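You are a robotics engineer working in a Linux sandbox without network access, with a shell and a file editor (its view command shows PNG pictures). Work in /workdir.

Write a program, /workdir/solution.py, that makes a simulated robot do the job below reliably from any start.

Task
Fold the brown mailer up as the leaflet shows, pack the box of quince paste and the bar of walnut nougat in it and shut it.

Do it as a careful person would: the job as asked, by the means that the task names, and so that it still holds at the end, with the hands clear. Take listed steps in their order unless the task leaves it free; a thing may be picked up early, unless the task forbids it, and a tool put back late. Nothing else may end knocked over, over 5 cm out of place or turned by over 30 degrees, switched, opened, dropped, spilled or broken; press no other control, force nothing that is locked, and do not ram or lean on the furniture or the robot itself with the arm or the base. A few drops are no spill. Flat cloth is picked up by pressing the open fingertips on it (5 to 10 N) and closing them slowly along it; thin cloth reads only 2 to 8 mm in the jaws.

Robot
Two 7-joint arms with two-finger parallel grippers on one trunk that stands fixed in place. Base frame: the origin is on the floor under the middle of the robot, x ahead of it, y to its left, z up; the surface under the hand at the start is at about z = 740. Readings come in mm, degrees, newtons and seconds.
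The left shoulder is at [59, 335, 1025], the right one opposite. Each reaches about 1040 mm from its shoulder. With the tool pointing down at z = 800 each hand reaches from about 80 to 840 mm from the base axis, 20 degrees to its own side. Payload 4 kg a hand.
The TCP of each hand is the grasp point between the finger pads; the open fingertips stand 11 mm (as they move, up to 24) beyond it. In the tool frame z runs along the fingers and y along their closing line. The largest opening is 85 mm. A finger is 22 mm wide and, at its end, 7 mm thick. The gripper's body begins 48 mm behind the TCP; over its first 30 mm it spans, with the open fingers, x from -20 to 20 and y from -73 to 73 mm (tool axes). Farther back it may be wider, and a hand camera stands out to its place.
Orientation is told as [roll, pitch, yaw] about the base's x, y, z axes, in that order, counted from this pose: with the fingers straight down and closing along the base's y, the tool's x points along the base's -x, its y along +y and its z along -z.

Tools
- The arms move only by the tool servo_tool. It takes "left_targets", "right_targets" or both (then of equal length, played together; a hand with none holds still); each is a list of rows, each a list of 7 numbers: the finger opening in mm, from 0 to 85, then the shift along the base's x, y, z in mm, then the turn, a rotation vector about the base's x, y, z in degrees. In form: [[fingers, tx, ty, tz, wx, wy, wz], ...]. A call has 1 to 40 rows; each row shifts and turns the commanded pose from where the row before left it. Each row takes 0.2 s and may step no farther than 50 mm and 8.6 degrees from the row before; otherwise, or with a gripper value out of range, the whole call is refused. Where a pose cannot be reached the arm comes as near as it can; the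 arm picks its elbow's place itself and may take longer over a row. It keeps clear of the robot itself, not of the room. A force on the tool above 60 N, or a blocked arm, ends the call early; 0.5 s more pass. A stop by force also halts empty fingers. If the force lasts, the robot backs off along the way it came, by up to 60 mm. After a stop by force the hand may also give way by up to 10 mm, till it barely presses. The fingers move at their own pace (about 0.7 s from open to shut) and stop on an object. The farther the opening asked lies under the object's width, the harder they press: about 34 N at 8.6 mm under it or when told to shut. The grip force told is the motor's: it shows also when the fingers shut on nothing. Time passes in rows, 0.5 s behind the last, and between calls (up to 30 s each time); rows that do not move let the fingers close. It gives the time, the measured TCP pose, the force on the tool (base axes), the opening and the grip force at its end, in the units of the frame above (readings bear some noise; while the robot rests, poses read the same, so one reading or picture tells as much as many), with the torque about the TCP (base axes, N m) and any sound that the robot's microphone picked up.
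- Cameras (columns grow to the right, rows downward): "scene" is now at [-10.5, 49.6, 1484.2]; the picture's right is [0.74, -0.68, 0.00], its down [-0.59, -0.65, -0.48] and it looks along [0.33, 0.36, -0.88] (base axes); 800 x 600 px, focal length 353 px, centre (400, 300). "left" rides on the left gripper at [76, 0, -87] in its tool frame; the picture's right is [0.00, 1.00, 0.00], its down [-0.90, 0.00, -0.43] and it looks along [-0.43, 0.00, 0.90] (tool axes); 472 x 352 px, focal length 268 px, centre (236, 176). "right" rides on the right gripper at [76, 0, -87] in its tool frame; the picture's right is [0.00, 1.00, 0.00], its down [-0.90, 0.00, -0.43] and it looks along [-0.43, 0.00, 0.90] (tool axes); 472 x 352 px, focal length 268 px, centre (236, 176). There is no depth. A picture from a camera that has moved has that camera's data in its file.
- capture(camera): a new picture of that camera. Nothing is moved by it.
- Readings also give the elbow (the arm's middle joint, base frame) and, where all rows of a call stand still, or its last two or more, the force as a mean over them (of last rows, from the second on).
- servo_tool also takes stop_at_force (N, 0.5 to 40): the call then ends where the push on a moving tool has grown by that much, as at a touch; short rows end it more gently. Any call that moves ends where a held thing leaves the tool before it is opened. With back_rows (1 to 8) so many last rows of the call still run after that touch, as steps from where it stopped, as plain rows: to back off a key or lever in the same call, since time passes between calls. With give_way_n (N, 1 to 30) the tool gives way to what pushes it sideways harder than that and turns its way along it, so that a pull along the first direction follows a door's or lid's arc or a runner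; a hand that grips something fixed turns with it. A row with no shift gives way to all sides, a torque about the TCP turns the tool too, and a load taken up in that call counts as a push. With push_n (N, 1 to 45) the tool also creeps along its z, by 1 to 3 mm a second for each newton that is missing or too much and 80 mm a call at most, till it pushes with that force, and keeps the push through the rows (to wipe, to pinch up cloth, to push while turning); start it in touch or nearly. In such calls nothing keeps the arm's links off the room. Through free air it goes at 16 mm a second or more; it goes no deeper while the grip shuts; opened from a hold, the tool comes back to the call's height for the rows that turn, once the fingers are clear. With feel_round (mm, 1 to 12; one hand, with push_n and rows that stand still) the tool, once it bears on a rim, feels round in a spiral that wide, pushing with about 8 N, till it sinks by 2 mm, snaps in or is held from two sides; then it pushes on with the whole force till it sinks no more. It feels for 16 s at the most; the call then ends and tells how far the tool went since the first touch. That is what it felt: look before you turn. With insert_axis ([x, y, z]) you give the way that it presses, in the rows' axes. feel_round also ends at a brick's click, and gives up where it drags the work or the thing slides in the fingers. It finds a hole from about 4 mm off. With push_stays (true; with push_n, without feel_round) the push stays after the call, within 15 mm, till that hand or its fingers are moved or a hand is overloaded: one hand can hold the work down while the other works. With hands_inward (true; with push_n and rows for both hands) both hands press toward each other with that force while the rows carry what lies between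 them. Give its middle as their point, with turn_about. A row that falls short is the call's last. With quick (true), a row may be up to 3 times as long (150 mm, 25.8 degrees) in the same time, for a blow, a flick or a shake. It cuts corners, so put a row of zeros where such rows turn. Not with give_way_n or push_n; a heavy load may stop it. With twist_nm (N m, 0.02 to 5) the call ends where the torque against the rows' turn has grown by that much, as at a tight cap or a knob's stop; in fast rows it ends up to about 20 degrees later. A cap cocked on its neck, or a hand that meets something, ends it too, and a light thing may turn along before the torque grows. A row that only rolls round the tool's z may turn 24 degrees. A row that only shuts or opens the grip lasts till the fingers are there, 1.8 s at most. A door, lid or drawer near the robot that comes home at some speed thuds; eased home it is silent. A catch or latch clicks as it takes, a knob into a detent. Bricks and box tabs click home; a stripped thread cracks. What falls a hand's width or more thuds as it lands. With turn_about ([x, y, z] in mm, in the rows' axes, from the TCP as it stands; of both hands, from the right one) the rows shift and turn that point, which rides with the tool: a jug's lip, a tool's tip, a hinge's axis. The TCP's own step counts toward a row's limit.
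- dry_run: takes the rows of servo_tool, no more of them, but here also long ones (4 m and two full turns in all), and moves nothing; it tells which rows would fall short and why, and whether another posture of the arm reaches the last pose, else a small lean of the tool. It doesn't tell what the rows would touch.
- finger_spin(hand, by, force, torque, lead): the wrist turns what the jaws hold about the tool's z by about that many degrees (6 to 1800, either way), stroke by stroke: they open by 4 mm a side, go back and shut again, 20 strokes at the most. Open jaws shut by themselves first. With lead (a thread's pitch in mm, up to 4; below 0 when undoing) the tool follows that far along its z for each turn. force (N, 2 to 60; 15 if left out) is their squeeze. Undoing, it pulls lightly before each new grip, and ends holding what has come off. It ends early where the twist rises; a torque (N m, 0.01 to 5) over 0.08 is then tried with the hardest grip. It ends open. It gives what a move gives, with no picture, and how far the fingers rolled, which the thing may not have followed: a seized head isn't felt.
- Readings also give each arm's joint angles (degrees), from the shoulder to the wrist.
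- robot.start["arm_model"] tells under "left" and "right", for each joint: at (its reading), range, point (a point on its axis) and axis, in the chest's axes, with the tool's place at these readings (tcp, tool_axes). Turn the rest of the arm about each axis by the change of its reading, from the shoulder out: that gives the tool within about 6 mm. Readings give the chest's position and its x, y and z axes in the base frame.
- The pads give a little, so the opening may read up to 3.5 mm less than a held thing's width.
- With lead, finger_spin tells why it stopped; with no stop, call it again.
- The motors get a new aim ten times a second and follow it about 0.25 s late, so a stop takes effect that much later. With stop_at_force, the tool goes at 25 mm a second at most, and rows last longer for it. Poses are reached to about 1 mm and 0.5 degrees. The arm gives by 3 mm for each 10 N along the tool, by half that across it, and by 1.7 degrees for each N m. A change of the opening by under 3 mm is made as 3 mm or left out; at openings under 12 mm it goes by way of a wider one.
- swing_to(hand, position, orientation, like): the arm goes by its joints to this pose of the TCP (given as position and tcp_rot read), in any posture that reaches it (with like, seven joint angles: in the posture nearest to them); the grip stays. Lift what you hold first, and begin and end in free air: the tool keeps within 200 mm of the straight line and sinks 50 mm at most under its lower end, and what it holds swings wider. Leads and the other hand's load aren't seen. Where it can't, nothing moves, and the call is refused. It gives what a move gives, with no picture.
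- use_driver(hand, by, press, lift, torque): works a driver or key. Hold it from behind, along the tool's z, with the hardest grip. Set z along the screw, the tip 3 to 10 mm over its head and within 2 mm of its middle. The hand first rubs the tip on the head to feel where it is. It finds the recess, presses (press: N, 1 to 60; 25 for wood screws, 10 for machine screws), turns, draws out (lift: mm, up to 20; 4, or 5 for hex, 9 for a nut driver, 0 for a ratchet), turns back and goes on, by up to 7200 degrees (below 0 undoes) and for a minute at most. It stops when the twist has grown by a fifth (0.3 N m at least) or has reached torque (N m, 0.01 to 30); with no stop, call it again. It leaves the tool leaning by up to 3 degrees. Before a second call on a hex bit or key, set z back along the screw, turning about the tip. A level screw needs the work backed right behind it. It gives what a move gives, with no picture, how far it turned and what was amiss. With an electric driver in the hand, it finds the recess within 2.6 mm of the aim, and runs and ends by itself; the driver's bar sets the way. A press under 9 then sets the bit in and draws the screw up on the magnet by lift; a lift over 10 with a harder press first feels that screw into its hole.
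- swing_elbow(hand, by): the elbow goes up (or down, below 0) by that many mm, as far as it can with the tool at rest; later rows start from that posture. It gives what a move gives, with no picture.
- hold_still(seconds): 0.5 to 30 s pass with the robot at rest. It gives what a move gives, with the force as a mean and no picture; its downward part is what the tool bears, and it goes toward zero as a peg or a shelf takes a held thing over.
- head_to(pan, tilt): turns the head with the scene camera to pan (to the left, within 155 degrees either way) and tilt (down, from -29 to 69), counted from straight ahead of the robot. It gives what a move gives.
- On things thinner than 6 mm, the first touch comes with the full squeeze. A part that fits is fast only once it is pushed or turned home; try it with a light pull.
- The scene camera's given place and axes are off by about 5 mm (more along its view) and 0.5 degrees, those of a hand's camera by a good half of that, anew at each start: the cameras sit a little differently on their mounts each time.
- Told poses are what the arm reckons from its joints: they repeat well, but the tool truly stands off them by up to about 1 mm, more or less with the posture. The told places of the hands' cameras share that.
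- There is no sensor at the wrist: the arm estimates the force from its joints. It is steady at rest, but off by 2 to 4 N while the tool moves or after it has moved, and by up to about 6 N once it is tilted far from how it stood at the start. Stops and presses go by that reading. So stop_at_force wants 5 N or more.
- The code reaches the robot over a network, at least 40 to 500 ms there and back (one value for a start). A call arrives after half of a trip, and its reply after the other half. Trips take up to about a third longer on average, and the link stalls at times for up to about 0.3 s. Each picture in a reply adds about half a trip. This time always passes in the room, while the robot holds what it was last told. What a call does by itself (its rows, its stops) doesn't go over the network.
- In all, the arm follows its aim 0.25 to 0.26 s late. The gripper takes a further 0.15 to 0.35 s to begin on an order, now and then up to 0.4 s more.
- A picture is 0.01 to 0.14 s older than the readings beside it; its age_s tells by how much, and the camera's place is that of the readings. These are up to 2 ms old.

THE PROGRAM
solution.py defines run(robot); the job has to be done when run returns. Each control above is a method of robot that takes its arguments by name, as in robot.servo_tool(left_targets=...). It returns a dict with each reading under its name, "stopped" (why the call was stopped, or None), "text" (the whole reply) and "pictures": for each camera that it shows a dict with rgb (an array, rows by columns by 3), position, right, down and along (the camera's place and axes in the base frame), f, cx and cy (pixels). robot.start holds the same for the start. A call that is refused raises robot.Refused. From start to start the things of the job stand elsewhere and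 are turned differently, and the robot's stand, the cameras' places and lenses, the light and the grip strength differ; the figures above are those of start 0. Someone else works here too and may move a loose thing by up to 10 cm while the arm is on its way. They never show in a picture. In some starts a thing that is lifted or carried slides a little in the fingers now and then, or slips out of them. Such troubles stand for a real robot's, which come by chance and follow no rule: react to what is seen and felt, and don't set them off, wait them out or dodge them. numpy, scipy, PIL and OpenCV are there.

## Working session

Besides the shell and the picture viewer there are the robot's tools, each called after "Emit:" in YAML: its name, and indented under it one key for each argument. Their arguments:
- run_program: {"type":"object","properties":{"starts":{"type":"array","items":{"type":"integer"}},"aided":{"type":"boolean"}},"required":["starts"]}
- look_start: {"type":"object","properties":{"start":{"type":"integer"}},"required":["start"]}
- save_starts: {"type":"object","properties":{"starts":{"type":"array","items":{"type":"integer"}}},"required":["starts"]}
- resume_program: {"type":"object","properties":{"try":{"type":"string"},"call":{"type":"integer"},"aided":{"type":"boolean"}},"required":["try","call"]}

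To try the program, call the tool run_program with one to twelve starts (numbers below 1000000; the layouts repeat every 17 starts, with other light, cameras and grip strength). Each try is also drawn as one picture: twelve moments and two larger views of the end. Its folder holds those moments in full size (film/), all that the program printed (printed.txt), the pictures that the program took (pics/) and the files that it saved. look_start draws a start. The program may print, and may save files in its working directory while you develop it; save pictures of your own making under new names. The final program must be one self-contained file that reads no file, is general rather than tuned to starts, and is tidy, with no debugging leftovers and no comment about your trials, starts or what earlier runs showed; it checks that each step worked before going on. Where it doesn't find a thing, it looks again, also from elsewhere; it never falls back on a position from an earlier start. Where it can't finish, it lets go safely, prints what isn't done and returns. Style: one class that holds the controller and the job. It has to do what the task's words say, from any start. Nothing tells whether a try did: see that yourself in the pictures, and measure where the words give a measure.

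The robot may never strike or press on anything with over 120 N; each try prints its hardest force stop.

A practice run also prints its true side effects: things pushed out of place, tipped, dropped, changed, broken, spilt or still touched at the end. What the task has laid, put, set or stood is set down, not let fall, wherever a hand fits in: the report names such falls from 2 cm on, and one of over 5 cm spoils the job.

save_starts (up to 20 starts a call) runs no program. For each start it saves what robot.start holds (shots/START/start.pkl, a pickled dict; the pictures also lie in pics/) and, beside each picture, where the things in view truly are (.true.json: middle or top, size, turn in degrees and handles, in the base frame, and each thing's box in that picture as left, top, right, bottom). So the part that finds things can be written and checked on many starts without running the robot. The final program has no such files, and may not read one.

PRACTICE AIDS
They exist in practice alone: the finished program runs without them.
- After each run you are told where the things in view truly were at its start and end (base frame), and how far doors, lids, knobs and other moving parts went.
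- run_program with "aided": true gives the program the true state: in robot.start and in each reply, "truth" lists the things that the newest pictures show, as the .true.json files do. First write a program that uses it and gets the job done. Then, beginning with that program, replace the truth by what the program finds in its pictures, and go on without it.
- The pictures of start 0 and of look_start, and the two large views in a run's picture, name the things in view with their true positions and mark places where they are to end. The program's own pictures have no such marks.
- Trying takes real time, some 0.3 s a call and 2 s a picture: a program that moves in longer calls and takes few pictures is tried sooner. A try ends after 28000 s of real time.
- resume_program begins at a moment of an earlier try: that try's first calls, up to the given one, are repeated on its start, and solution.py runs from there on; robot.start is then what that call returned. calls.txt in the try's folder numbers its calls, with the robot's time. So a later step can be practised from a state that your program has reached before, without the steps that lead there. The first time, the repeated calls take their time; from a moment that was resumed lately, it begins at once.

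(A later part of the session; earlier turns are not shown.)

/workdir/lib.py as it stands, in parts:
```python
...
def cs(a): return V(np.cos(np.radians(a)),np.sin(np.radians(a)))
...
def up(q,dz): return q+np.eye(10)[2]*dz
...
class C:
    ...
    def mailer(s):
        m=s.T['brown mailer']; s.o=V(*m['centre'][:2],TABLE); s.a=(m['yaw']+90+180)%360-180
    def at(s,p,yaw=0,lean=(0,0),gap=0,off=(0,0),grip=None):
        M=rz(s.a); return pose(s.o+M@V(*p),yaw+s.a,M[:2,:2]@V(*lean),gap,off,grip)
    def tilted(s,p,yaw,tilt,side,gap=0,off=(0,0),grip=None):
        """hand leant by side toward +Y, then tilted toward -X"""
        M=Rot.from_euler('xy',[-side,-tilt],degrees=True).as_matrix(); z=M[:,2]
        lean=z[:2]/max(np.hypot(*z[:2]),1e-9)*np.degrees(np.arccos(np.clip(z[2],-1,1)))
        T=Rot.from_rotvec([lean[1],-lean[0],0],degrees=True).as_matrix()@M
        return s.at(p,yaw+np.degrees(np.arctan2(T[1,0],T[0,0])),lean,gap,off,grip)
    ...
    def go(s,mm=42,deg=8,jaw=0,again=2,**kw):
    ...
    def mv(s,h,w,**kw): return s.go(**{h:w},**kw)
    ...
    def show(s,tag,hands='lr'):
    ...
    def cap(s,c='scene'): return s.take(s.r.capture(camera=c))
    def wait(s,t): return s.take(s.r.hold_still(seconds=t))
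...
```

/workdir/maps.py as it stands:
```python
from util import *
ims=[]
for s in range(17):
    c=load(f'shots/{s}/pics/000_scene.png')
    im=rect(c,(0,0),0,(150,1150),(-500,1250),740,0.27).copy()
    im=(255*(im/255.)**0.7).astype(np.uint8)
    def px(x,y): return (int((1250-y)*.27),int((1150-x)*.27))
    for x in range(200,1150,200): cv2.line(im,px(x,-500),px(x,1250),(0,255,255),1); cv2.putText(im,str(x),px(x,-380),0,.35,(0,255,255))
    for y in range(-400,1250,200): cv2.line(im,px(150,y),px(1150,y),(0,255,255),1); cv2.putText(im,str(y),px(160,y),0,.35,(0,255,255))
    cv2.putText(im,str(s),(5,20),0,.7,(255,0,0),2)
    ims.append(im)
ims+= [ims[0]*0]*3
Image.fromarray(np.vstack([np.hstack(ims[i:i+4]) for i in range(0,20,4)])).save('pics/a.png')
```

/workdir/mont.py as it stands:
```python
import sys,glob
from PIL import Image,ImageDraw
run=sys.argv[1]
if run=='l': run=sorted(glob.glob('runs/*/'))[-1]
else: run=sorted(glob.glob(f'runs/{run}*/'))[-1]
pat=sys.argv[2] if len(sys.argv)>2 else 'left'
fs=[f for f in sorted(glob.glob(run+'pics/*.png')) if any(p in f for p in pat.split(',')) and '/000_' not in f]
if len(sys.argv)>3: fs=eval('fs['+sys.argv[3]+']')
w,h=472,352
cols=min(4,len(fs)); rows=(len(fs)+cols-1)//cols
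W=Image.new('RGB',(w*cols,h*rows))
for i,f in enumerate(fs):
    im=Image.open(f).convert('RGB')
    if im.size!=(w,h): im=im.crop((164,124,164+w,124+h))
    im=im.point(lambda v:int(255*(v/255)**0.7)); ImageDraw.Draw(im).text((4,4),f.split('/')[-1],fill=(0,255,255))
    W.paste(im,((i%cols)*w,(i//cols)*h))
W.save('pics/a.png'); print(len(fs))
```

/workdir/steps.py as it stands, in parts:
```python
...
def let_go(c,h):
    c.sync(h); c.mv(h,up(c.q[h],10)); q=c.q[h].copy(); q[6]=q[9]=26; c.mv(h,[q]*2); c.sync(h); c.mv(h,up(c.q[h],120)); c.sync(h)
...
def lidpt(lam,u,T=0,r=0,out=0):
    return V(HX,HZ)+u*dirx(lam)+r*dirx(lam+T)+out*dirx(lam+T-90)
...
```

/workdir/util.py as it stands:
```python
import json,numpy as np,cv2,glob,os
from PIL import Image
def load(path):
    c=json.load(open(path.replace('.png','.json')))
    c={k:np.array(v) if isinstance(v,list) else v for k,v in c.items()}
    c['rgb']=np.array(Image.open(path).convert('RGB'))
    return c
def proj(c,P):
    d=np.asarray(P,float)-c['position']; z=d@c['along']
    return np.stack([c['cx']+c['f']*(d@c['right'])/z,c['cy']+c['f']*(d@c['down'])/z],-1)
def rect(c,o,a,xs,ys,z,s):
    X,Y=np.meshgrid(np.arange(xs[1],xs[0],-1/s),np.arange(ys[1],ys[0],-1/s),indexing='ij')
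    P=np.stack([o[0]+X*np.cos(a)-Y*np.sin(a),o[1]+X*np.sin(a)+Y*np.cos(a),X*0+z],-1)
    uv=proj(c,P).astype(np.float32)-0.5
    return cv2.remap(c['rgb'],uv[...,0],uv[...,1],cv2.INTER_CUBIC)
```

Emit:
resume_program:
  try: "068_start0"
  call: 266
  aided: true

```text
start 0: the program ran to its end; ended at 603 s after 9 calls; force stops 0; side effects: gift tray was pushed out of place; picture: runs/069_start0/film.png
truly, at the start (base frame, mm): brown mailer middle [446.0, 617.0, 741.0], turned -103.0 degrees; box of quince paste middle [530.0, 228.0, 753.0], turned 169.0 degrees; brown mailer inside top [450.0, 616.0, 743.0], turned -103.0 degrees; bar of walnut nougat middle [407.0, 239.0, 753.0], turned 180.0 degrees; brown mailer back wall middle [533.0, 596.0, 741.0], turned to -0.0 degrees (shut 90.0, open 0.0); brown mailer right back ear middle [505.0, 485.0, 741.0], turned to 0.0 degrees (shut 90.0, open 0.0); brown mailer right outer wall middle [417.0, 494.0, 741.0], turned to -0.0 degrees (shut 90.0, open 0.0); brown mailer lid middle [618.0, 577.0, 741.0], turned to -0.0 degrees (shut 90.0, open 0.0); brown mailer right wall top middle [409.0, 459.0, 741.0], turned to 0.0 degrees (shut 90.0, open 0.0); brown mailer right lid wing middle [594.0, 473.0, 741.0], turned to 0.0 degrees (shut 90.0, open 0.0); brown mailer front wall middle [360.0, 637.0, 741.0], turned to 0.0 degrees (shut 90.0, open 0.0); brown mailer left back ear middle [558.0, 709.0, 741.0], turned to 0.0 degrees (shut 90.0, open 0.0); brown mailer right front ear middle [335.0, 525.0, 741.0], turned to -0.0 degrees (shut 90.0, open 0.0); brown mailer right inner wall middle [401.0, 425.0, 741.0], turned to 0.0 degrees (shut 90.0, open 0.0); brown mailer left outer wall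 middle [475.0, 739.0, 741.0], turned to -0.0 degrees (shut 90.0, open 0.0); brown mailer left lid wing middle [642.0, 680.0, 741.0], turned to 0.0 degrees (shut 90.0, open 0.0)
truly, at the end (base frame, mm): brown mailer middle [509.0, 235.0, 741.0], turned -89.0 degrees; box of quince paste middle [780.0, 204.0, 753.0], turned -96.0 degrees; brown mailer inside top [513.0, 235.0, 743.0], turned -89.0 degrees; bar of walnut nougat middle [780.0, 80.0, 753.0], turned -85.0 degrees; brown mailer right lid wing middle [555.0, 156.0, 866.0], turned to 93.9 degrees (shut 90.0, open 0.0); brown mailer left lid wing middle [553.0, 317.0, 865.0], turned to 93.2 degrees (shut 90.0, open 0.0); brown mailer right wall top middle [510.0, 145.0, 807.0], turned to 89.7 degrees (shut 90.0, open 0.0); brown mailer left wall top middle [508.0, 326.0, 806.0], turned to 90.8 degrees (shut 90.0, open 0.0); brown mailer tuck flap middle [571.0, 236.0, 936.0], turned to 51.4 degrees (shut 90.0, open 0.0); brown mailer right outer wall middle [511.0, 142.0, 774.0], turned to 89.6 degrees (shut 90.0, open 0.0); brown mailer right inner wall middle [510.0, 149.0, 775.0], turned to 89.7 degrees (shut 90.0, open 0.0); brown mailer lid middle [577.0, 236.0, 860.0], turned to -12.6 degrees (shut 90.0, open 0.0); brown mailer left outer wall middle [508.0, 329.0, 774.0], turned to 89.6 degrees (shut 90.0, open 0.0); brown mailer left inner wall middle [508.0, 322.0, 774.0], turned to 88.6 degrees (shut 90.0, open 0.0); brown mailer left front ear middle [476.0, 325.0, 773.0], turned to 89.5 degrees (shut 90.0, open 0.0); brown mailer back wall middle [565.0, 236.0, 774.0], turned to 90.1 degrees (shut 90.0, open 0.0)
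truly, parts that move: brown mailer back wall turns from 90 (shut) to 0 (open) degrees: -0 at the start, -0 to 90.1 on the way, 90.1 at the end; brown mailer right back ear turns from 90 (shut) to 0 (open) degrees: 0 at the start, 0 to 0 on the way, 0 at the end; brown mailer right outer wall turns from 90 (shut) to 0 (open) degrees: -0 at the start, -0 to 89.6 on the way, 89.6 at the end; brown mailer lid turns from 90 (shut) to 0 (open) degrees: -0 at the start, -12.6 to -0 on the way, -12.6 at the end; brown mailer right wall top turns from 90 (shut) to 0 (open) degrees: 0 at the start, 0 to 89.7 on the way, 89.7 at the end; brown mailer right lid wing turns from 90 (shut) to 0 (open) degrees: 0 at the start, 0 to 172 on the way, 93.9 at the end; brown mailer front wall turns from 90 (shut) to 0 (open) degrees: 0 at the start, 0 to 89.1 on the way, 89.1 at the end; brown mailer left back ear turns from 90 (shut) to 0 (open) degrees: 0 at the start, 0 to 0 on the way, 0 at the end
-269.99991273349303 -89.9000872665069
[1] beside | l(38.9,116.4,136.6) F(-1.0,2.3,1.4) g43.5/0.0 | r(39.2,-117.3,136.3) F(-0.3,-2.1,-1.2) g44.5/0.1 | m[0, 0, 1] y0 t0 lW=66 L=-11 rW=66 T=51
[2] 120 | l(39.4,66.5,136.5) F(-1.0,3.5,2.4) g37.1/0.6 | r(38.5,-67.0,136.4) F(1.6,-1.8,-1.7) g37.7/0.0 | m[-3, 0, 2] y0 t1 lW=124 L=-12 rW=121 T=51
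[3] 155 | l(52.9,53.0,134.6) F(0.5,4.0,1.8) g17.7/0.4 | r(52.8,-53.5,133.8) F(0.1,-3.7,-0.4) g17.7/0.6 | m[-2, -5, 2] y0 t0 lW=150 L=-12 rW=158 T=51
[4] closed | l(63.2,52.1,132.1) F(0.0,7.2,0.2) g6.8/9.2 | r(62.3,-52.5,131.9) F(-0.9,-4.8,-1.2) g8.2/25.2 | m[-1, -5, 2] y0 t0 lW=172 L=-11 rW=172 T=51
[5] eased | l(36.2,89.1,136.7) F(-0.9,0.7,0.6) g47.3/0.0 | r(35.4,-89.8,136.7) F(0.3,-1.5,-1.7) g47.9/0.3 | m[7, -9, 1] y1 t0 lW=93 L=-13 rW=96 T=51
[7] off | l(35.6,159.8,186.7) F(0.3,1.7,0.7) g47.3/0.1 | r(35.7,-160.6,186.3) F(-0.3,-1.3,-1.8) g47.9/0.1 | m[7, -9, 1] y1 t0 lW=93 L=-13 rW=94 T=51
[9] end | l(35.5,159.7,186.6) F(0.3,1.7,0.8) g47.3/0.1 | r(35.5,-160.2,186.1) F(-0.4,-1.2,-1.9) g47.9/0.1 | m[7, -9, 1] y1 t0 lW=93 L=-13 rW=94 T=51 J[-54, 73, -47, 56, -16, 96, 106]sw46[12, 53, 2, 89, -84, 72, 129]sw-1
calls 9
```

```bash
cd /workdir && cat >> steps.py <<'EOF'
def stop(c,x=-58.5,dz=0): return c.at((x,0,42+dz),0,(-32,0),70,(-11,0))
def shut(c,h=L,Y=20,yaw=-90,side=15):
    sg=1 if yaw==-90 else -1
    def A(lam,u,tilt,g,up=0):
        x,z=lidpt(lam,u,out=1.5+up)
        return c.tilted((x,Y,z),yaw,tilt,side,g,(0,sg*g/2))
    def Vs(lam,T,a=30,b=36):
        d=lidpt(lam,109.7,T,b,1.5)-lidpt(lam,109.7-a,out=1.5)
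        return A(lam,109.7-a,np.degrees(np.arctan2(-d[1],-d[0])),min(85,np.hypot(*d)))
    q=A(-18,96,-8,85); c.mv(h,[up(q,90),q],mm=25); c.show('behind',h[0])
    for lam,u,t in((0,93,-8),(15,90,-10),(25,88,-14),(35,85,-20)):
        c.mv(h,A(lam,u,t,85),mm=6); c.show(f'lam{lam}',h[0])
    c.go(right=stop(c,-64,-10),left=A(46,82,-25,85),mm=6); c.show('lam46',h[0])
    c.mv(R,stop(c,-130)); c.mv(R,c.at((-100,-200,200),0))
    c.cap(); print('calls',c.n-1)
    c.mv(h,A(48,80,-25,62),jaw=8); c.show('over',h[0])
    for lam,T in((48,45),(48,60),(48,75),(48,95),(50,112),(58,112),(64,110),(70,105)):
        c.mv(h,Vs(lam,T),mm=4,jaw=4,deg=4,stop_at_force=20); c.show(f'V{lam},{T}',h[0])
    c.mv(h,A(72,82,15,70),mm=4,jaw=8,deg=4,stop_at_force=20); c.show('opened',h[0])
    for lam in(80,88,92,96):
        c.mv(h,A(lam,82,0,70),mm=4,stop_at_force=20); c.show(f'lam{lam}',h[0])
    c.mv(h,up(c.q[h],120),mm=10); c.show('off',h[0])
EOF
cat > ex/j3.py <<'EOF'
def job(robot):
    c=C(robot); c.mailer(); c.mute=('rfe','rbe','lfe','lbe','rO','rI','rT','lO','lI','lT','F','B','lW','rW'); c.feet=False
    c.go(left=c.at((0,150,280),-270),right=c.at((-60,-200,220),-90)); c.mv(L,c.at((40,100,280),-90))
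    c.mv(R,c.at((-120,-150,220),0)); c.mv(R,[stop(c,-90,60),stop(c,-70),stop(c)],mm=20); c.cap(); print('calls',c.n-1)
    shut(c); c.wait(3); c.cap(); c.cap(L); c.show('end','l'); print('calls',c.n-1)
EOF
./mk j3
```

```text
(no output)
```

Emit:
resume_program:
  try: "069_start0"
  call: 275
  aided: true

```text
start 0: the program ran to its end; ended at 648 s after 23 calls; force stops 0; side effects: gift tray was pushed out of place; gift flap is still touched; picture: runs/070_start0/film.png
truly, at the start (base frame, mm): brown mailer middle [446.0, 617.0, 741.0], turned -103.0 degrees; box of quince paste middle [530.0, 228.0, 753.0], turned 169.0 degrees; brown mailer inside top [450.0, 616.0, 743.0], turned -103.0 degrees; bar of walnut nougat middle [407.0, 239.0, 753.0], turned 180.0 degrees; brown mailer back wall middle [533.0, 596.0, 741.0], turned to -0.0 degrees (shut 90.0, open 0.0); brown mailer right back ear middle [505.0, 485.0, 741.0], turned to 0.0 degrees (shut 90.0, open 0.0); brown mailer right outer wall middle [417.0, 494.0, 741.0], turned to -0.0 degrees (shut 90.0, open 0.0); brown mailer lid middle [618.0, 577.0, 741.0], turned to -0.0 degrees (shut 90.0, open 0.0); brown mailer right wall top middle [409.0, 459.0, 741.0], turned to 0.0 degrees (shut 90.0, open 0.0); brown mailer right lid wing middle [594.0, 473.0, 741.0], turned to 0.0 degrees (shut 90.0, open 0.0); brown mailer front wall middle [360.0, 637.0, 741.0], turned to 0.0 degrees (shut 90.0, open 0.0); brown mailer left back ear middle [558.0, 709.0, 741.0], turned to 0.0 degrees (shut 90.0, open 0.0); brown mailer right front ear middle [335.0, 525.0, 741.0], turned to -0.0 degrees (shut 90.0, open 0.0); brown mailer right inner wall middle [401.0, 425.0, 741.0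], turned to 0.0 degrees (shut 90.0, open 0.0); brown mailer left outer wall middle [475.0, 739.0, 741.0], turned to -0.0 degrees (shut 90.0, open 0.0); brown mailer left lid wing middle [642.0, 680.0, 741.0], turned to 0.0 degrees (shut 90.0, open 0.0)
truly, at the end (base frame, mm): brown mailer middle [543.0, 232.0, 741.0], turned -92.0 degrees; box of quince paste middle [780.0, 204.0, 753.0], turned -96.0 degrees; bar of walnut nougat middle [780.0, 80.0, 753.0], turned -85.0 degrees; brown mailer tuck flap middle [471.0, 234.0, 818.0], turned to 59.3 degrees (shut 90.0, open 0.0); brown mailer front wall middle [486.0, 234.0, 774.0], turned to 90.0 degrees (shut 90.0, open 0.0); brown mailer lid middle [545.0, 232.0, 822.0], turned to 72.4 degrees (shut 90.0, open 0.0); brown mailer left lid wing middle [541.0, 313.0, 799.0], turned to 93.1 degrees (shut 90.0, open 0.0); brown mailer left wall top middle [546.0, 322.0, 806.0], turned to 90.8 degrees (shut 90.0, open 0.0); brown mailer left outer wall middle [546.0, 325.0, 774.0], turned to 89.6 degrees (shut 90.0, open 0.0); brown mailer right lid wing middle [535.0, 151.0, 799.0], turned to 93.6 degrees (shut 90.0, open 0.0); brown mailer right wall top middle [539.0, 142.0, 807.0], turned to 89.6 degrees (shut 90.0, open 0.0); brown mailer right outer wall middle [539.0, 138.0, 774.0], turned to 89.6 degrees (shut 90.0, open 0.0); walnut sweets tray middle [780.0, 136.0, 746.0], turned -180.0 degrees
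truly, parts that move: brown mailer back wall turns from 90 (shut) to 0 (open) degrees: -0 at the start, -0 to 91.2 on the way, 91.2 at the end; brown mailer right back ear turns from 90 (shut) to 0 (open) degrees: 0 at the start, 0 to 0 on the way, 0 at the end; brown mailer right outer wall turns from 90 (shut) to 0 (open) degrees: -0 at the start, -0 to 89.6 on the way, 89.6 at the end; brown mailer lid turns from 90 (shut) to 0 (open) degrees: -0 at the start, -12.7 to 72.4 on the way, 72.4 at the end; brown mailer right wall top turns from 90 (shut) to 0 (open) degrees: 0 at the start, 0 to 89.7 on the way, 89.6 at the end; brown mailer right lid wing turns from 90 (shut) to 0 (open) degrees: 0 at the start, 0 to 172 on the way, 93.6 at the end; brown mailer front wall turns from 90 (shut) to 0 (open) degrees: 0 at the start, 0 to 90 on the way, 90 at the end; brown mailer left back ear turns from 90 (shut) to 0 (open) degrees: 0 at the start, 0 to 0 on the way, 0 at the end
calls 5
[6] behind | l(90.1,21.4,157.1) F(0.3,0.8,2.6) g85.3/0.0 | m[1, 0, 2] y0 t0 L=-13 T=54
[7] lam0 | l(60.4,21.1,158.8) F(1.3,2.5,0.5) g85.3/0.1 | m[1, 1, 3] y0 t1 L=-4 T=52
[8] lam15 | l(36.9,20.6,152.5) F(2.0,2.1,2.2) g85.3/0.1 | m[1, 0, 3] y0 t2 L=10 T=52
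[9] lam25 | l(22.7,20.6,146.3) F(0.6,2.5,2.7) g85.3/0.1 | m[1, 0, 3] y0 t1 L=21 T=52
[10] lam35 | l(11.4,20.7,136.1) F(1.4,1.9,3.0) g85.3/0.3 | m[0, 0, 2] y1 t0 L=32 T=52
[11] lam46 | l(1.1,20.3,124.1) F(2.1,0.6,4.2) g85.7/1.5 | m[-1, 0, 1] y1 t0 L=43 T=51
calls 14
[15] over | l(-0.0,20.6,120.1) F(-1.6,2.6,1.6) g62.6/0.7 | m[-9, 0, 1] y2 t0 L=41 T=55
[16] V48,45 | l(0.5,20.8,119.8) F(-0.2,1.5,1.7) g62.6/0.6 | m[-9, 0, 1] y2 t0 L=44 T=62
[17] V48,60 | l(0.0,21.7,119.6) F(-0.4,1.7,3.0) g59.5/0.6 | m[-5, 0, 1] y2 t0 L=47 T=68
[18] V48,75 | l(0.1,21.5,120.0) F(-0.5,2.1,2.4) g54.1/0.5 | m[4, 0, 1] y1 t0 L=51 T=69
[19] V48,95 | l(0.4,21.5,119.9) F(-0.6,2.3,3.0) g46.9/0.2 | m[16, -1, 1] y-1 t0 L=55 T=71
[20] V50,112 | l(-2.2,21.0,117.4) F(-0.6,1.4,2.8) g40.1/0.3 | m[27, -3, 1] y-2 t0 L=59 T=70
[21] V58,112 | l(-8.4,21.4,109.0) F(0.4,2.0,3.1) g40.1/0.0 | m[29, -4, 2] y-3 t0 L=66 T=66
[22] V64,110 | l(-12.5,21.3,101.2) F(0.3,2.0,3.0) g40.1/0.3 | m[30, -4, 2] y-3 t0 L=71 T=64
!! None ['w 2 (row 2: joint 4 at its end (1 is at the shoulder); short by 5.0 mm and 1.0 degrees)']
[23] abort | l(-11.3,21.1,99.2) F(-0.1,1.0,2.7) g42.8/0.0 | r(-100.2,-199.4,201.1) F(-1.2,-0.4,-1.1) g0.0/24.6 | m[34, -4, 1] y-3 t0 L=72 T=59 J[-50, 68, -85, 145, -57, -61, -17]sw72[50, 30, 7, 81, -4, 68, 138]sw-3
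```

```bash
cd /workdir && cat >> steps.py <<'EOF'
SIDE={L:-270,R:-90}
def rim(c,h,X=-5,f=20):
    """a nearly level hand presses the top of a side wall"""
    P=lambda z,out=0:c.at((X,SY[h]*(91.5+out),z),SIDE[h],(0,SY[h]*76),0,(-11,0))
    c.mv(h,[P(130,70),P(80,10),P(76)],mm=25)
    c.mv(h,P(56),mm=3,stop_at_force=f); c.show('rim',h[0]+'j')
def sweep(c,h,u=66,w=36,lam=-5,side=70):
    def S(W,back=10,out=0,dz=0,grip=None):
        d=w*cs(W)[1]-1.5*cs(W)[0]-7*max(0,cs(W)[0])**.3; g=max(d+1.5+back,20*(W<120))
        x,z=lidpt(lam,u,90,d)
        return c.tilted((x,SY[h]*(83.5+w*cs(W)[0]+out),z+dz),SIDE[h],lam,SY[h]*side,g,(0,SY[h]*g/2),grip)
    c.mv(h,[S(-40,12,70,80),S(-40,12,70),S(-40,12,8)]); c.show('behind',h[0])
    for W in(30,60,90): c.mv(h,[S(W-30,14),S(W-15,14),S(W,14)],mm=6,jaw=6); c.show(f'W{W}',h[0])
    c.mv(h,[S(105,14),S(120,8)],mm=4,jaw=4); c.show('120',h[0])
    c.mv(h,[S(140,3),S(155,0)],mm=4,jaw=4); c.show('155',h[0])
    c.mv(h,[S(172,0,0,0,0)]*3,mm=4,jaw=4); c.show('closed',h[0])
    c.mv(h,[S(150,4),S(120,12),S(95,14),S(80,14),S(80,14,70,50)],mm=10,jaw=6); c.show('off',h[0])
def shut(c,h,side=15,b=34):
    sy=SY[h]
    def A(lam,T,tilt,g,out=0,dz=0):
        x,z=lidpt(lam,109.7,T,b,1.5+out)
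        return c.tilted((x,0,z+dz),SIDE[h],tilt,sy*side,g,(0,sy*(g/2+7*(lam+T-tilt<90))))
    c.mv(h,[A(-8,45,0,60,10,60),A(-8,45,0,60,10)],mm=25); c.show('over',h[0])
    for w in((-5,54,0,60),(15,63,0,60),(28,73,0,60),(38,85,5,60),(46,100,10,55),(50,115,15,50),(58,115,18,48),(64,112,20,48),(70,108,22,48)):
        c.mv(h,A(*w),mm=5,jaw=4,deg=4,stop_at_force=15); c.show(f'V{w[:2]}',h[0])
    def D(x,z,tilt,g): return c.tilted((x,0,z),SIDE[h],tilt,sy*side,g,(0,-sy*g/2))
    for w in((-8,93,22,60),(-12,84,18,60),(-12,74,12,60),(-12,64,10,60)):
        c.mv(h,D(*w),mm=3,jaw=4,stop_at_force=15); c.show(f'D{w[:2]}',h[0])
    c.mv(h,up(c.q[h],100),mm=8); c.show('off',h[0])
EOF
cat > ex/k1.py <<'EOF'
def job(robot):
    c=C(robot); c.mailer(); c.mute=('rfe','rbe','lfe','lbe','rO','rI','rT','lO','lI','lT','F','B'); c.feet=False
    c.q[R][6]=10; c.q[R][9]=0; let_go(c,R); c.mv(R,c.at((0,-200,200),-90)); c.mv(L,c.at((0,200,230),-270)); c.cap(); c.mailer()
    rim(c,R); sweep(c,L); rim(c,L); c.mv(R,up(c.q[R],30)); sweep(c,R); c.cap(); c.show('end','lrj'); print('calls',c.n-1)
EOF
./mk k1
```

```text
(no output)
```

Emit:
resume_program:
  try: "059_start0"
  call: 214
  aided: true

```text
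start 0: the program ran to its end; ended at 546 s after 28 calls; force stops 0; side effects: gift tray was pushed out of place; gift left side is still touched; picture: runs/071_start0/film.png
truly, at the start (base frame, mm): brown mailer middle [446.0, 617.0, 741.0], turned -103.0 degrees; box of quince paste middle [530.0, 228.0, 753.0], turned 169.0 degrees; brown mailer inside top [450.0, 616.0, 743.0], turned -103.0 degrees; bar of walnut nougat middle [407.0, 239.0, 753.0], turned 180.0 degrees; brown mailer back wall middle [533.0, 596.0, 741.0], turned to -0.0 degrees (shut 90.0, open 0.0); brown mailer right back ear middle [505.0, 485.0, 741.0], turned to 0.0 degrees (shut 90.0, open 0.0); brown mailer right outer wall middle [417.0, 494.0, 741.0], turned to -0.0 degrees (shut 90.0, open 0.0); brown mailer lid middle [618.0, 577.0, 741.0], turned to -0.0 degrees (shut 90.0, open 0.0); brown mailer right wall top middle [409.0, 459.0, 741.0], turned to 0.0 degrees (shut 90.0, open 0.0); brown mailer right lid wing middle [594.0, 473.0, 741.0], turned to 0.0 degrees (shut 90.0, open 0.0); brown mailer front wall middle [360.0, 637.0, 741.0], turned to 0.0 degrees (shut 90.0, open 0.0); brown mailer left back ear middle [558.0, 709.0, 741.0], turned to 0.0 degrees (shut 90.0, open 0.0); brown mailer right front ear middle [335.0, 525.0, 741.0], turned to -0.0 degrees (shut 90.0, open 0.0); brown mailer right inner wall middle [401.0, 425.0, 741.0], turned to 0.0 degrees (shut 90.0, open 0.0); brown mailer left outer wall middle [475.0, 739.0, 741.0], turned to -0.0 degrees (shut 90.0, open 0.0); brown mailer left lid wing middle [642.0, 680.0, 741.0], turned to 0.0 degrees (shut 90.0, open 0.0)
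truly, at the end (base frame, mm): brown mailer middle [511.0, 242.0, 742.0], turned -83.0 degrees; box of quince paste middle [780.0, 204.0, 753.0], turned -96.0 degrees; brown mailer inside top [515.0, 243.0, 743.0], turned -83.0 degrees; bar of walnut nougat middle [780.0, 80.0, 753.0], turned -85.0 degrees; brown mailer left wall top middle [500.0, 332.0, 806.0], turned to 91.6 degrees (shut 90.0, open 0.0); brown mailer left outer wall middle [500.0, 335.0, 774.0], turned to 89.6 degrees (shut 90.0, open 0.0); brown mailer left lid wing middle [520.0, 324.0, 854.0], turned to 93.5 degrees (shut 90.0, open 0.0); brown mailer left inner wall middle [501.0, 328.0, 774.0], turned to 87.7 degrees (shut 90.0, open 0.0); brown mailer left front ear middle [469.0, 328.0, 773.0], turned to 89.5 degrees (shut 90.0, open 0.0); brown mailer right lid wing middle [565.0, 142.0, 860.0], turned to 0.8 degrees (shut 90.0, open 0.0); brown mailer lid middle [553.0, 247.0, 860.0], turned to 13.1 degrees (shut 90.0, open 0.0); brown mailer front wall middle [455.0, 235.0, 774.0], turned to 89.5 degrees (shut 90.0, open 0.0); brown mailer back wall middle [567.0, 249.0, 774.0], turned to 91.1 degrees (shut 90.0, open 0.0); brown mailer right wall top middle [522.0, 153.0, 806.0], turned to 90.7 degrees (shut 90.0, open 0.0); brown mailer tuck flap middle [532.0, 245.0, 941.0], turned to 1.1 degrees (shut 90.0, open 0.0); brown mailer right outer wall middle [523.0, 149.0, 774.0], turned to 89.6 degrees (shut 90.0, open 0.0)
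truly, parts that move: brown mailer back wall turns from 90 (shut) to 0 (open) degrees: -0 at the start, -0 to 91.2 on the way, 91.1 at the end; brown mailer right back ear turns from 90 (shut) to 0 (open) degrees: 0 at the start, 0 to 90.1 on the way, 89.5 at the end; brown mailer right outer wall turns from 90 (shut) to 0 (open) degrees: -0 at the start, -0 to 90.4 on the way, 89.6 at the end; brown mailer lid turns from 90 (shut) to 0 (open) degrees: -0 at the start, -19 to 36.1 on the way, 13.1 at the end; brown mailer right wall top turns from 90 (shut) to 0 (open) degrees: 0 at the start, 0 to 92.2 on the way, 90.7 at the end; brown mailer right lid wing turns from 90 (shut) to 0 (open) degrees: 0 at the start, -0.8 to 11.7 on the way, 0.8 at the end; brown mailer front wall turns from 90 (shut) to 0 (open) degrees: 0 at the start, 0 to 89.5 on the way, 89.5 at the end; brown mailer left back ear turns from 90 (shut) to 0 (open) degrees: 0 at the start, 0 to 0 on the way, 0 at the end
[8] rim | r(-4.6,-89.9,67.4) F(-0.3,-2.7,16.6) g0.0/24.0 | m[0, 0, 1] y0 t0 L=-19 J[-18, 96, -70, 98, -33, 9, 135]sw79
[9] behind | l(94.0,124.1,131.5) F(1.5,8.2,4.7) g20.1/0.0 | m[8, -3, 1] y-5 t0 lW=13 L=-14
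[10] W30 | l(53.0,115.9,133.1) F(1.8,3.1,0.9) g25.5/0.1 | m[7, -2, 2] y-4 t0 lW=41 L=-5
[11] W60 | l(38.1,102.8,134.0) F(-0.4,3.3,1.3) g40.5/0.1 | m[5, -2, 2] y-3 t0 lW=64 L=-6
[12] W90 | l(27.0,84.2,136.0) F(0.5,3.6,0.9) g51.7/0.1 | m[5, -2, 3] y-3 t1 lW=88 L=-5
[13] 120 | l(31.3,66.4,135.1) F(0.9,3.4,3.0) g42.2/1.6 | m[5, -2, 2] y-3 t0 lW=112 L=-6
[14] 155 | l(47.4,53.1,134.1) F(0.5,6.0,2.8) g18.7/1.9 | m[5, -2, 4] y-3 t1 lW=151
[15] closed | l(57.5,51.8,134.4) F(-0.5,9.5,4.3) g6.8/16.0 | m[1, -1, 5] y-1 t2 lW=172 L=-6
[16] off | l(32.3,160.5,184.8) F(-1.7,1.1,2.3) g46.9/0.1 | m[1, -1, 1] y-1 t0 lW=94 L=-13
[18] rim | l(-5.4,91.8,65.3) F(-1.2,3.2,21.0) g0.0/23.4 | m[1, -1, 1] y-1 t0 lW=94 J[-67, 91, -64, 81, 3, 73, 114]sw69
[20] behind | r(94.3,-118.2,129.0) F(-0.6,-1.3,-1.4) g20.1/0.3 | m[1, -1, 2] y-1 t0 lW=94 L=-13
[21] W30 | r(54.5,-114.5,132.7) F(0.4,-4.1,-0.6) g25.5/0.0 | m[0, -1, 2] y-1 t0 lW=94 L=2 rW=12
[22] W60 | r(39.7,-100.8,134.2) F(0.8,-2.1,-1.2) g40.5/0.1 | m[0, -1, 2] y-2 t0 lW=94 L=18 rW=9
[23] W90 | r(28.4,-83.8,134.9) F(0.2,-3.2,-0.1) g51.3/0.0 | m[0, -2, 2] y-2 t0 lW=94 L=28 rW=6
[24] 120 | r(31.6,-67.4,137.6) F(-1.9,-9.9,5.7) g41.5/2.1 | m[3, 0, 1] y0 t0 lW=94 L=30
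[25] 155 | r(45.0,-52.4,137.4) F(-2.0,-9.3,7.4) g18.4/1.7 | m[13, 2, 1] y6 t0 lW=94 L=34 rW=6
[26] closed | r(53.7,-47.2,138.1) F(-2.8,-7.8,8.7) g0.0/27.4 | m[20, 3, 1] y11 t0 lW=94 L=36 rW=6
[27] off | r(32.5,-158.7,184.7) F(-2.2,-0.9,-1.9) g47.3/0.0 | m[14, -1, 2] y7 t0 lW=94 L=13
[28] end | l(-4.5,91.9,65.2) F(0.6,1.2,20.3) g0.0/23.8 | r(32.5,-158.7,184.7) F(-2.2,-0.9,-1.9) g47.3/0.0 | m[14, -1, 2] y7 t0 lW=94 L=13 J[-67, 91, -64, 81, 3, 73, 114]sw69[-19, 67, -57, 91, -38, 32, 112]sw51
calls 28
```

```bash
cd /workdir && cat > ex/k2.py <<'EOF'
def job(robot):
    c=C(robot); c.mailer(); c.mute=('rfe','rbe','lfe','lbe','rO','rI','rT','lO','lI','lT','F','B','lW','rW'); c.feet=False
    rim(c,R,f=25); c.mv(L,c.at((0,150,280),-270,(0,15),60)); c.cap(); print('calls',c.n-1)
    shut(c,L); c.wait(3); c.cap(); c.cap(L); c.show('end','l'); print('calls',c.n-1,c.heard)
EOF
./mk k2
```

```text
(no output)
```

Emit:
resume_program:
  try: "069_start0"
  call: 275
  aided: true

```text
start 0: the program ran to its end; ended at 644 s after 22 calls; force stops 0; side effects: gift tray was pushed out of place; gift right roll is still touched; picture: runs/072_start0/film.png
truly, at the start (base frame, mm): brown mailer middle [446.0, 617.0, 741.0], turned -103.0 degrees; box of quince paste middle [530.0, 228.0, 753.0], turned 169.0 degrees; brown mailer inside top [450.0, 616.0, 743.0], turned -103.0 degrees; bar of walnut nougat middle [407.0, 239.0, 753.0], turned 180.0 degrees; brown mailer back wall middle [533.0, 596.0, 741.0], turned to -0.0 degrees (shut 90.0, open 0.0); brown mailer right back ear middle [505.0, 485.0, 741.0], turned to 0.0 degrees (shut 90.0, open 0.0); brown mailer right outer wall middle [417.0, 494.0, 741.0], turned to -0.0 degrees (shut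 90.0, open 0.0); brown mailer lid middle [618.0, 577.0, 741.0], turned to -0.0 degrees (shut 90.0, open 0.0); brown mailer right wall top middle [409.0, 459.0, 741.0], turned to 0.0 degrees (shut 90.0, open 0.0); brown mailer right lid wing middle [594.0, 473.0, 741.0], turned to 0.0 degrees (shut 90.0, open 0.0); brown mailer front wall middle [360.0, 637.0, 741.0], turned to 0.0 degrees (shut 90.0, open 0.0); brown mailer left back ear middle [558.0, 709.0, 741.0], turned to 0.0 degrees (shut 90.0, open 0.0); brown mailer right front ear middle [335.0, 525.0, 741.0], turned to -0.0 degrees (shut 90.0, open 0.0); brown mailer right inner wall middle [401.0, 425.0, 741.0], turned to 0.0 degrees (shut 90.0, open 0.0); brown mailer left outer wall middle [475.0, 739.0, 741.0], turned to -0.0 degrees (shut 90.0, open 0.0); brown mailer left lid wing middle [642.0, 680.0, 741.0], turned to 0.0 degrees (shut 90.0, open 0.0)
truly, at the end (base frame, mm): box of quince paste middle [780.0, 204.0, 753.0], turned -96.0 degrees; bar of walnut nougat middle [780.0, 80.0, 753.0], turned -85.0 degrees; brown mailer right wall top middle [512.0, 146.0, 807.0], turned to 89.7 degrees (shut 90.0, open 0.0); brown mailer right outer wall middle [512.0, 143.0, 774.0], turned to 90.3 degrees (shut 90.0, open 0.0); brown mailer right lid wing middle [513.0, 155.0, 780.0], turned to 93.7 degrees (shut 90.0, open 0.0); brown mailer right inner wall middle [512.0, 150.0, 774.0], turned to 89.7 degrees (shut 90.0, open 0.0); brown mailer right front ear middle [480.0, 146.0, 773.0], turned to 89.8 degrees (shut 90.0, open 0.0); brown mailer lid middle [512.0, 236.0, 804.0], turned to 91.5 degrees (shut 90.0, open 0.0); brown mailer tuck flap middle [458.0, 236.0, 773.0], turned to 88.1 degrees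 (shut 90.0, open 0.0); brown mailer front wall middle [455.0, 236.0, 774.0], turned to 89.4 degrees (shut 90.0, open 0.0); brown mailer back wall middle [568.0, 236.0, 774.0], turned to 90.9 degrees (shut 90.0, open 0.0); brown mailer left wall top middle [512.0, 326.0, 806.0], turned to 90.7 degrees (shut 90.0, open 0.0); brown mailer left lid wing middle [514.0, 317.0, 780.0], turned to 93.2 degrees (shut 90.0, open 0.0); brown mailer left front ear middle [480.0, 326.0, 773.0], turned to 89.5 degrees (shut 90.0, open 0.0); brown mailer left inner wall middle [512.0, 322.0, 774.0], turned to 88.7 degrees (shut 90.0, open 0.0); brown mailer left outer wall middle [512.0, 329.0, 774.0], turned to 89.6 degrees (shut 90.0, open 0.0)
truly, parts that move: brown mailer back wall turns from 90 (shut) to 0 (open) degrees: -0 at the start, -0 to 91.2 on the way, 90.9 at the end; brown mailer right back ear turns from 90 (shut) to 0 (open) degrees: 0 at the start, 0 to 0 on the way, 0 at the end; brown mailer right outer wall turns from 90 (shut) to 0 (open) degrees: -0 at the start, -0 to 90.4 on the way, 90.3 at the end; brown mailer lid turns from 90 (shut) to 0 (open) degrees: -0 at the start, -12.6 to 91.5 on the way, 91.5 at the end; brown mailer right wall top turns from 90 (shut) to 0 (open) degrees: 0 at the start, 0 to 89.7 on the way, 89.7 at the end; brown mailer right lid wing turns from 90 (shut) to 0 (open) degrees: 0 at the start, 0 to 93.9 on the way, 93.7 at the end; brown mailer front wall turns from 90 (shut) to 0 (open) degrees: 0 at the start, 0 to 89.4 on the way, 89.4 at the end; brown mailer left back ear turns from 90 (shut) to 0 (open) degrees: 0 at the start, 0 to 0 on the way, 0 at the end
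[2] rim | r(-5.2,-89.7,67.4) F(-1.3,-3.8,13.8) g0.0/24.3 | m[0, 1, 1] y0 t0 L=-13 T=51 J[16, 67, -4, 97, -101, 69, 164]sw5
calls 4
[5] over | l(61.3,-0.2,209.0) F(0.5,1.6,1.2) g59.8/0.2 | m[0, 1, 1] y0 t0 L=-13 T=51
[6] V(-5, 54) | l(42.2,0.0,198.6) F(0.9,0.4,3.5) g60.5/0.1 | m[0, 1, 1] y0 t0 L=-6 T=58
[7] V(15, 63) | l(-3.5,-0.5,179.9) F(0.8,1.7,2.5) g60.5/0.2 | m[0, 1, 1] y0 t0 L=14 T=69
[8] V(28, 73) | l(-27.6,-0.5,158.2) F(0.4,2.3,2.4) g60.5/0.5 | m[0, 1, 1] y0 t0 L=30 T=70
[9] V(38, 85) | l(-39.8,-0.5,136.1) F(-0.4,-0.4,2.8) g60.5/1.2 | m[0, 1, 1] y0 t0 L=41 T=82
[10] V(46, 100) | l(-43.3,-0.6,115.7) F(-3.1,1.5,5.4) g55.8/2.3 | m[0, 1, 1] y0 t0 L=50 T=98
[11] V(50, 115) | l(-38.5,0.1,104.1) F(-3.0,1.3,5.5) g51.3/2.2 | m[3, 1, 1] y-1 t0 L=55 T=108
[12] V(58, 115) | l(-43.2,-0.5,90.5) F(-3.4,3.1,4.0) g49.0/2.0 | m[3, 1, 1] y-1 t0 L=63 T=108
[13] V(64, 112) | l(-47.0,-0.5,79.8) F(-3.2,2.1,4.5) g49.0/1.7 | m[3, 1, 1] y-1 t0 L=69 T=104
[14] V(70, 108) | l(-49.2,-0.3,69.9) F(-1.8,1.7,3.0) g49.3/2.0 | m[3, 1, 1] y-1 t0 L=74 T=101
[15] D(-8, 93) | l(-7.8,-0.1,92.2) F(0.9,1.3,1.0) g60.9/0.0 | m[3, 1, 1] y-1 t0 L=74 T=101
[16] D(-12, 84) | l(-11.5,-0.5,84.5) F(0.9,2.7,4.5) g61.2/1.0 | m[3, 1, 1] y-1 t0 L=77 T=100
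[17] D(-12, 74) | l(-13.0,-0.6,73.7) F(-1.9,0.9,4.3) g60.9/0.3 | m[3, 1, 1] y-1 t0 L=86 T=94
[18] D(-12, 64) | l(-11.3,-0.7,66.8) F(-1.5,1.3,8.1) g61.5/2.0 | m[3, 1, 1] y-1 t0 L=92 T=88
[19] off | l(-12.3,-0.8,163.2) F(-0.7,1.3,0.6) g60.9/0.0 | m[3, 1, 1] y-1 t0 L=92 T=88
[22] end | l(-12.2,-0.6,162.8) F(-0.8,1.4,0.5) g60.9/0.1 | m[3, 1, 1] y-1 t0 L=92 T=88
calls 22
```

```bash
cd /workdir && python mont.py l scene,left
```

```text
4
```

View /workdir/pics/a.png

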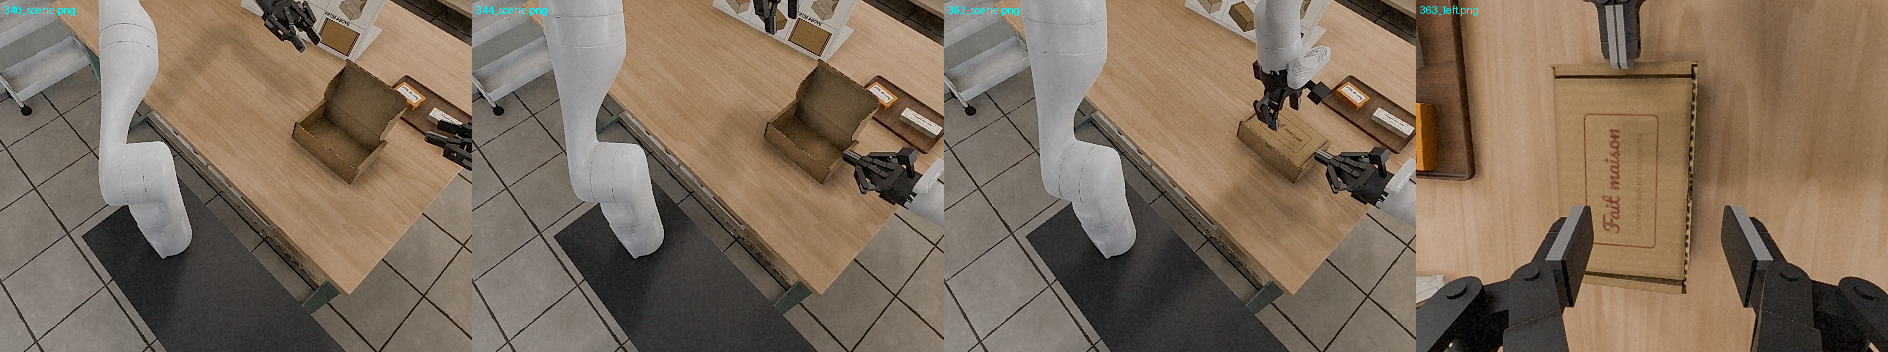

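```bash
cd /workdir && python maps.py && python - <<'EOF'
import json,pickle,numpy as np
for s in range(17):
    T={}
    for c in ['scene','left','right']:
        for t in json.load(open(f'shots/{s}/pics/000_{c}.true.json'))['things']: T[t['name']]=t
    st=pickle.load(open(f'shots/{s}/start.pkl','rb'))
    m=T['brown mailer']; q=T.get('box of quince paste'); n=T.get('bar of walnut nougat')
    d=np.array(q['centre'][:2])-n['centre'][:2]
    print(s,m['centre'][:2],round((m['yaw']+90+180)%360-180),'Q',q['centre'][:2],q['yaw'],'N',n['centre'][:2],n['yaw'],'dir',round(np.degrees(np.arctan2(d[1],d[0]))),round(np.hypot(*d)),'L',np.round(st['left_position']).astype(int),'R',np.round(st['right_position']).astype(int),st['head pan, tilt'],[k for k in T if 'mailer' not in k][2:])
EOF
```

```text
0 [446.0, 617.0] -13 Q [530.0, 228.0] 169.0 N [407.0, 239.0] 180.0 dir -5 123 L [ 492  565 1024] R [ 372   55 1059] [47.5, 61.2] []
1 [425.0, 613.0] 30 Q [432.0, 239.0] -55.0 N [512.0, 144.0] -44.0 dir 130 124 L [ 418  592 1071] R [376  21 976] [31.4, 54.0] ['walnut sweets tray']
2 [419.0, 646.0] -39 Q [476.0, 291.0] -85.0 N [499.0, 169.0] -74.0 dir 101 124 L [400 550 998] R [ 376    4 1013] [40.4, 61.0] []
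3 [519.0, 579.0] -46 Q [590.0, 233.0] -72.0 N [641.0, 120.0] -61.0 dir 114 124 L [498 547 975] R [ 520 -449 1067] [37.4, 39.8] []
4 [404.0, 585.0] 9 Q [480.0, 243.0] -135.0 N [402.0, 147.0] -124.0 dir 51 124 L [ 431  456 1077] R [ 376    5 1079] [32.6, 55.7] ['walnut sweets tray']
5 [368.0, 281.0] -11 Q [404.0, -133.0] -89.0 N [418.0, -256.0] -78.0 dir 96 124 L [ 476  408 1082] R [ 375  -29 1073] [12.0, 62.1] ['walnut sweets tray']
6 [498.0, 579.0] 29 Q [417.0, 257.0] -15.0 N [540.0, 239.0] -4.0 dir 172 124 L [ 462  505 1057] R [ 370   72 1014] [44.5, 58.7] ['walnut sweets tray']
7 [412.0, 690.0] 21 Q [399.0, 272.0] -27.0 N [515.0, 228.0] -16.0 dir 159 124 L [ 447  574 1082] R [ 376    0 1071] [32.8, 59.0] ['walnut sweets tray']
8 [438.0, 686.0] -3 Q [569.0, 423.0] -93.0 N [576.0, 299.0] -82.0 dir 93 124 L [ 476  554 1029] R [376   7 995] [54.7, 44.4] ['walnut sweets tray']
9 [444.0, 616.0] -16 Q [507.0, 265.0] 169.0 N [383.0, 275.0] -180.0 dir -5 124 L [ 402  606 1030] R [ 376   21 1049] [44.8, 56.5] []
10 [439.0, 613.0] 5 Q [382.0, 183.0] 46.0 N [458.0, 281.0] 57.0 dir -128 124 L [366 479 983] R [ 370   67 1071] [45.2, 50.1] ['walnut sweets tray']
11 [404.0, 635.0] -30 Q [386.0, 152.0] 49.0 N [457.0, 253.0] 60.0 dir -125 123 L [405 529 987] R [ 372   56 1063] [37.9, 55.9] []
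12 [456.0, 630.0] -21 Q [409.0, 326.0] -108.0 N [384.0, 205.0] -97.0 dir 78 124 L [ 449  570 1083] R [ 375   27 1053] [45.3, 55.8] ['walnut sweets tray']
13 [523.0, 585.0] -48 Q [536.0, 168.0] 133.0 N [443.0, 250.0] 144.0 dir -41 124 L [ 485  575 1048] R [ 521 -450 1012] [42.6, 58.1] []
14 [428.0, 606.0] -19 Q [485.0, 150.0] 71.0 N [513.0, 271.0] 82.0 dir -103 124 L [530 557 990] R [377   7 978] [26.0, 49.9] []
15 [444.0, 643.0] 1 Q [530.0, 296.0] -148.0 N [432.0, 220.0] -137.0 dir 38 124 L [ 484  576 1040] R [ 374   43 1010] [33.5, 53.2] ['walnut sweets tray']
16 [501.0, 658.0] 28 Q [529.0, 243.0] -85.0 N [552.0, 121.0] -74.0 dir 101 124 L [ 431  587 1084] R [ 519 -449  980] [42.0, 47.0] []
```

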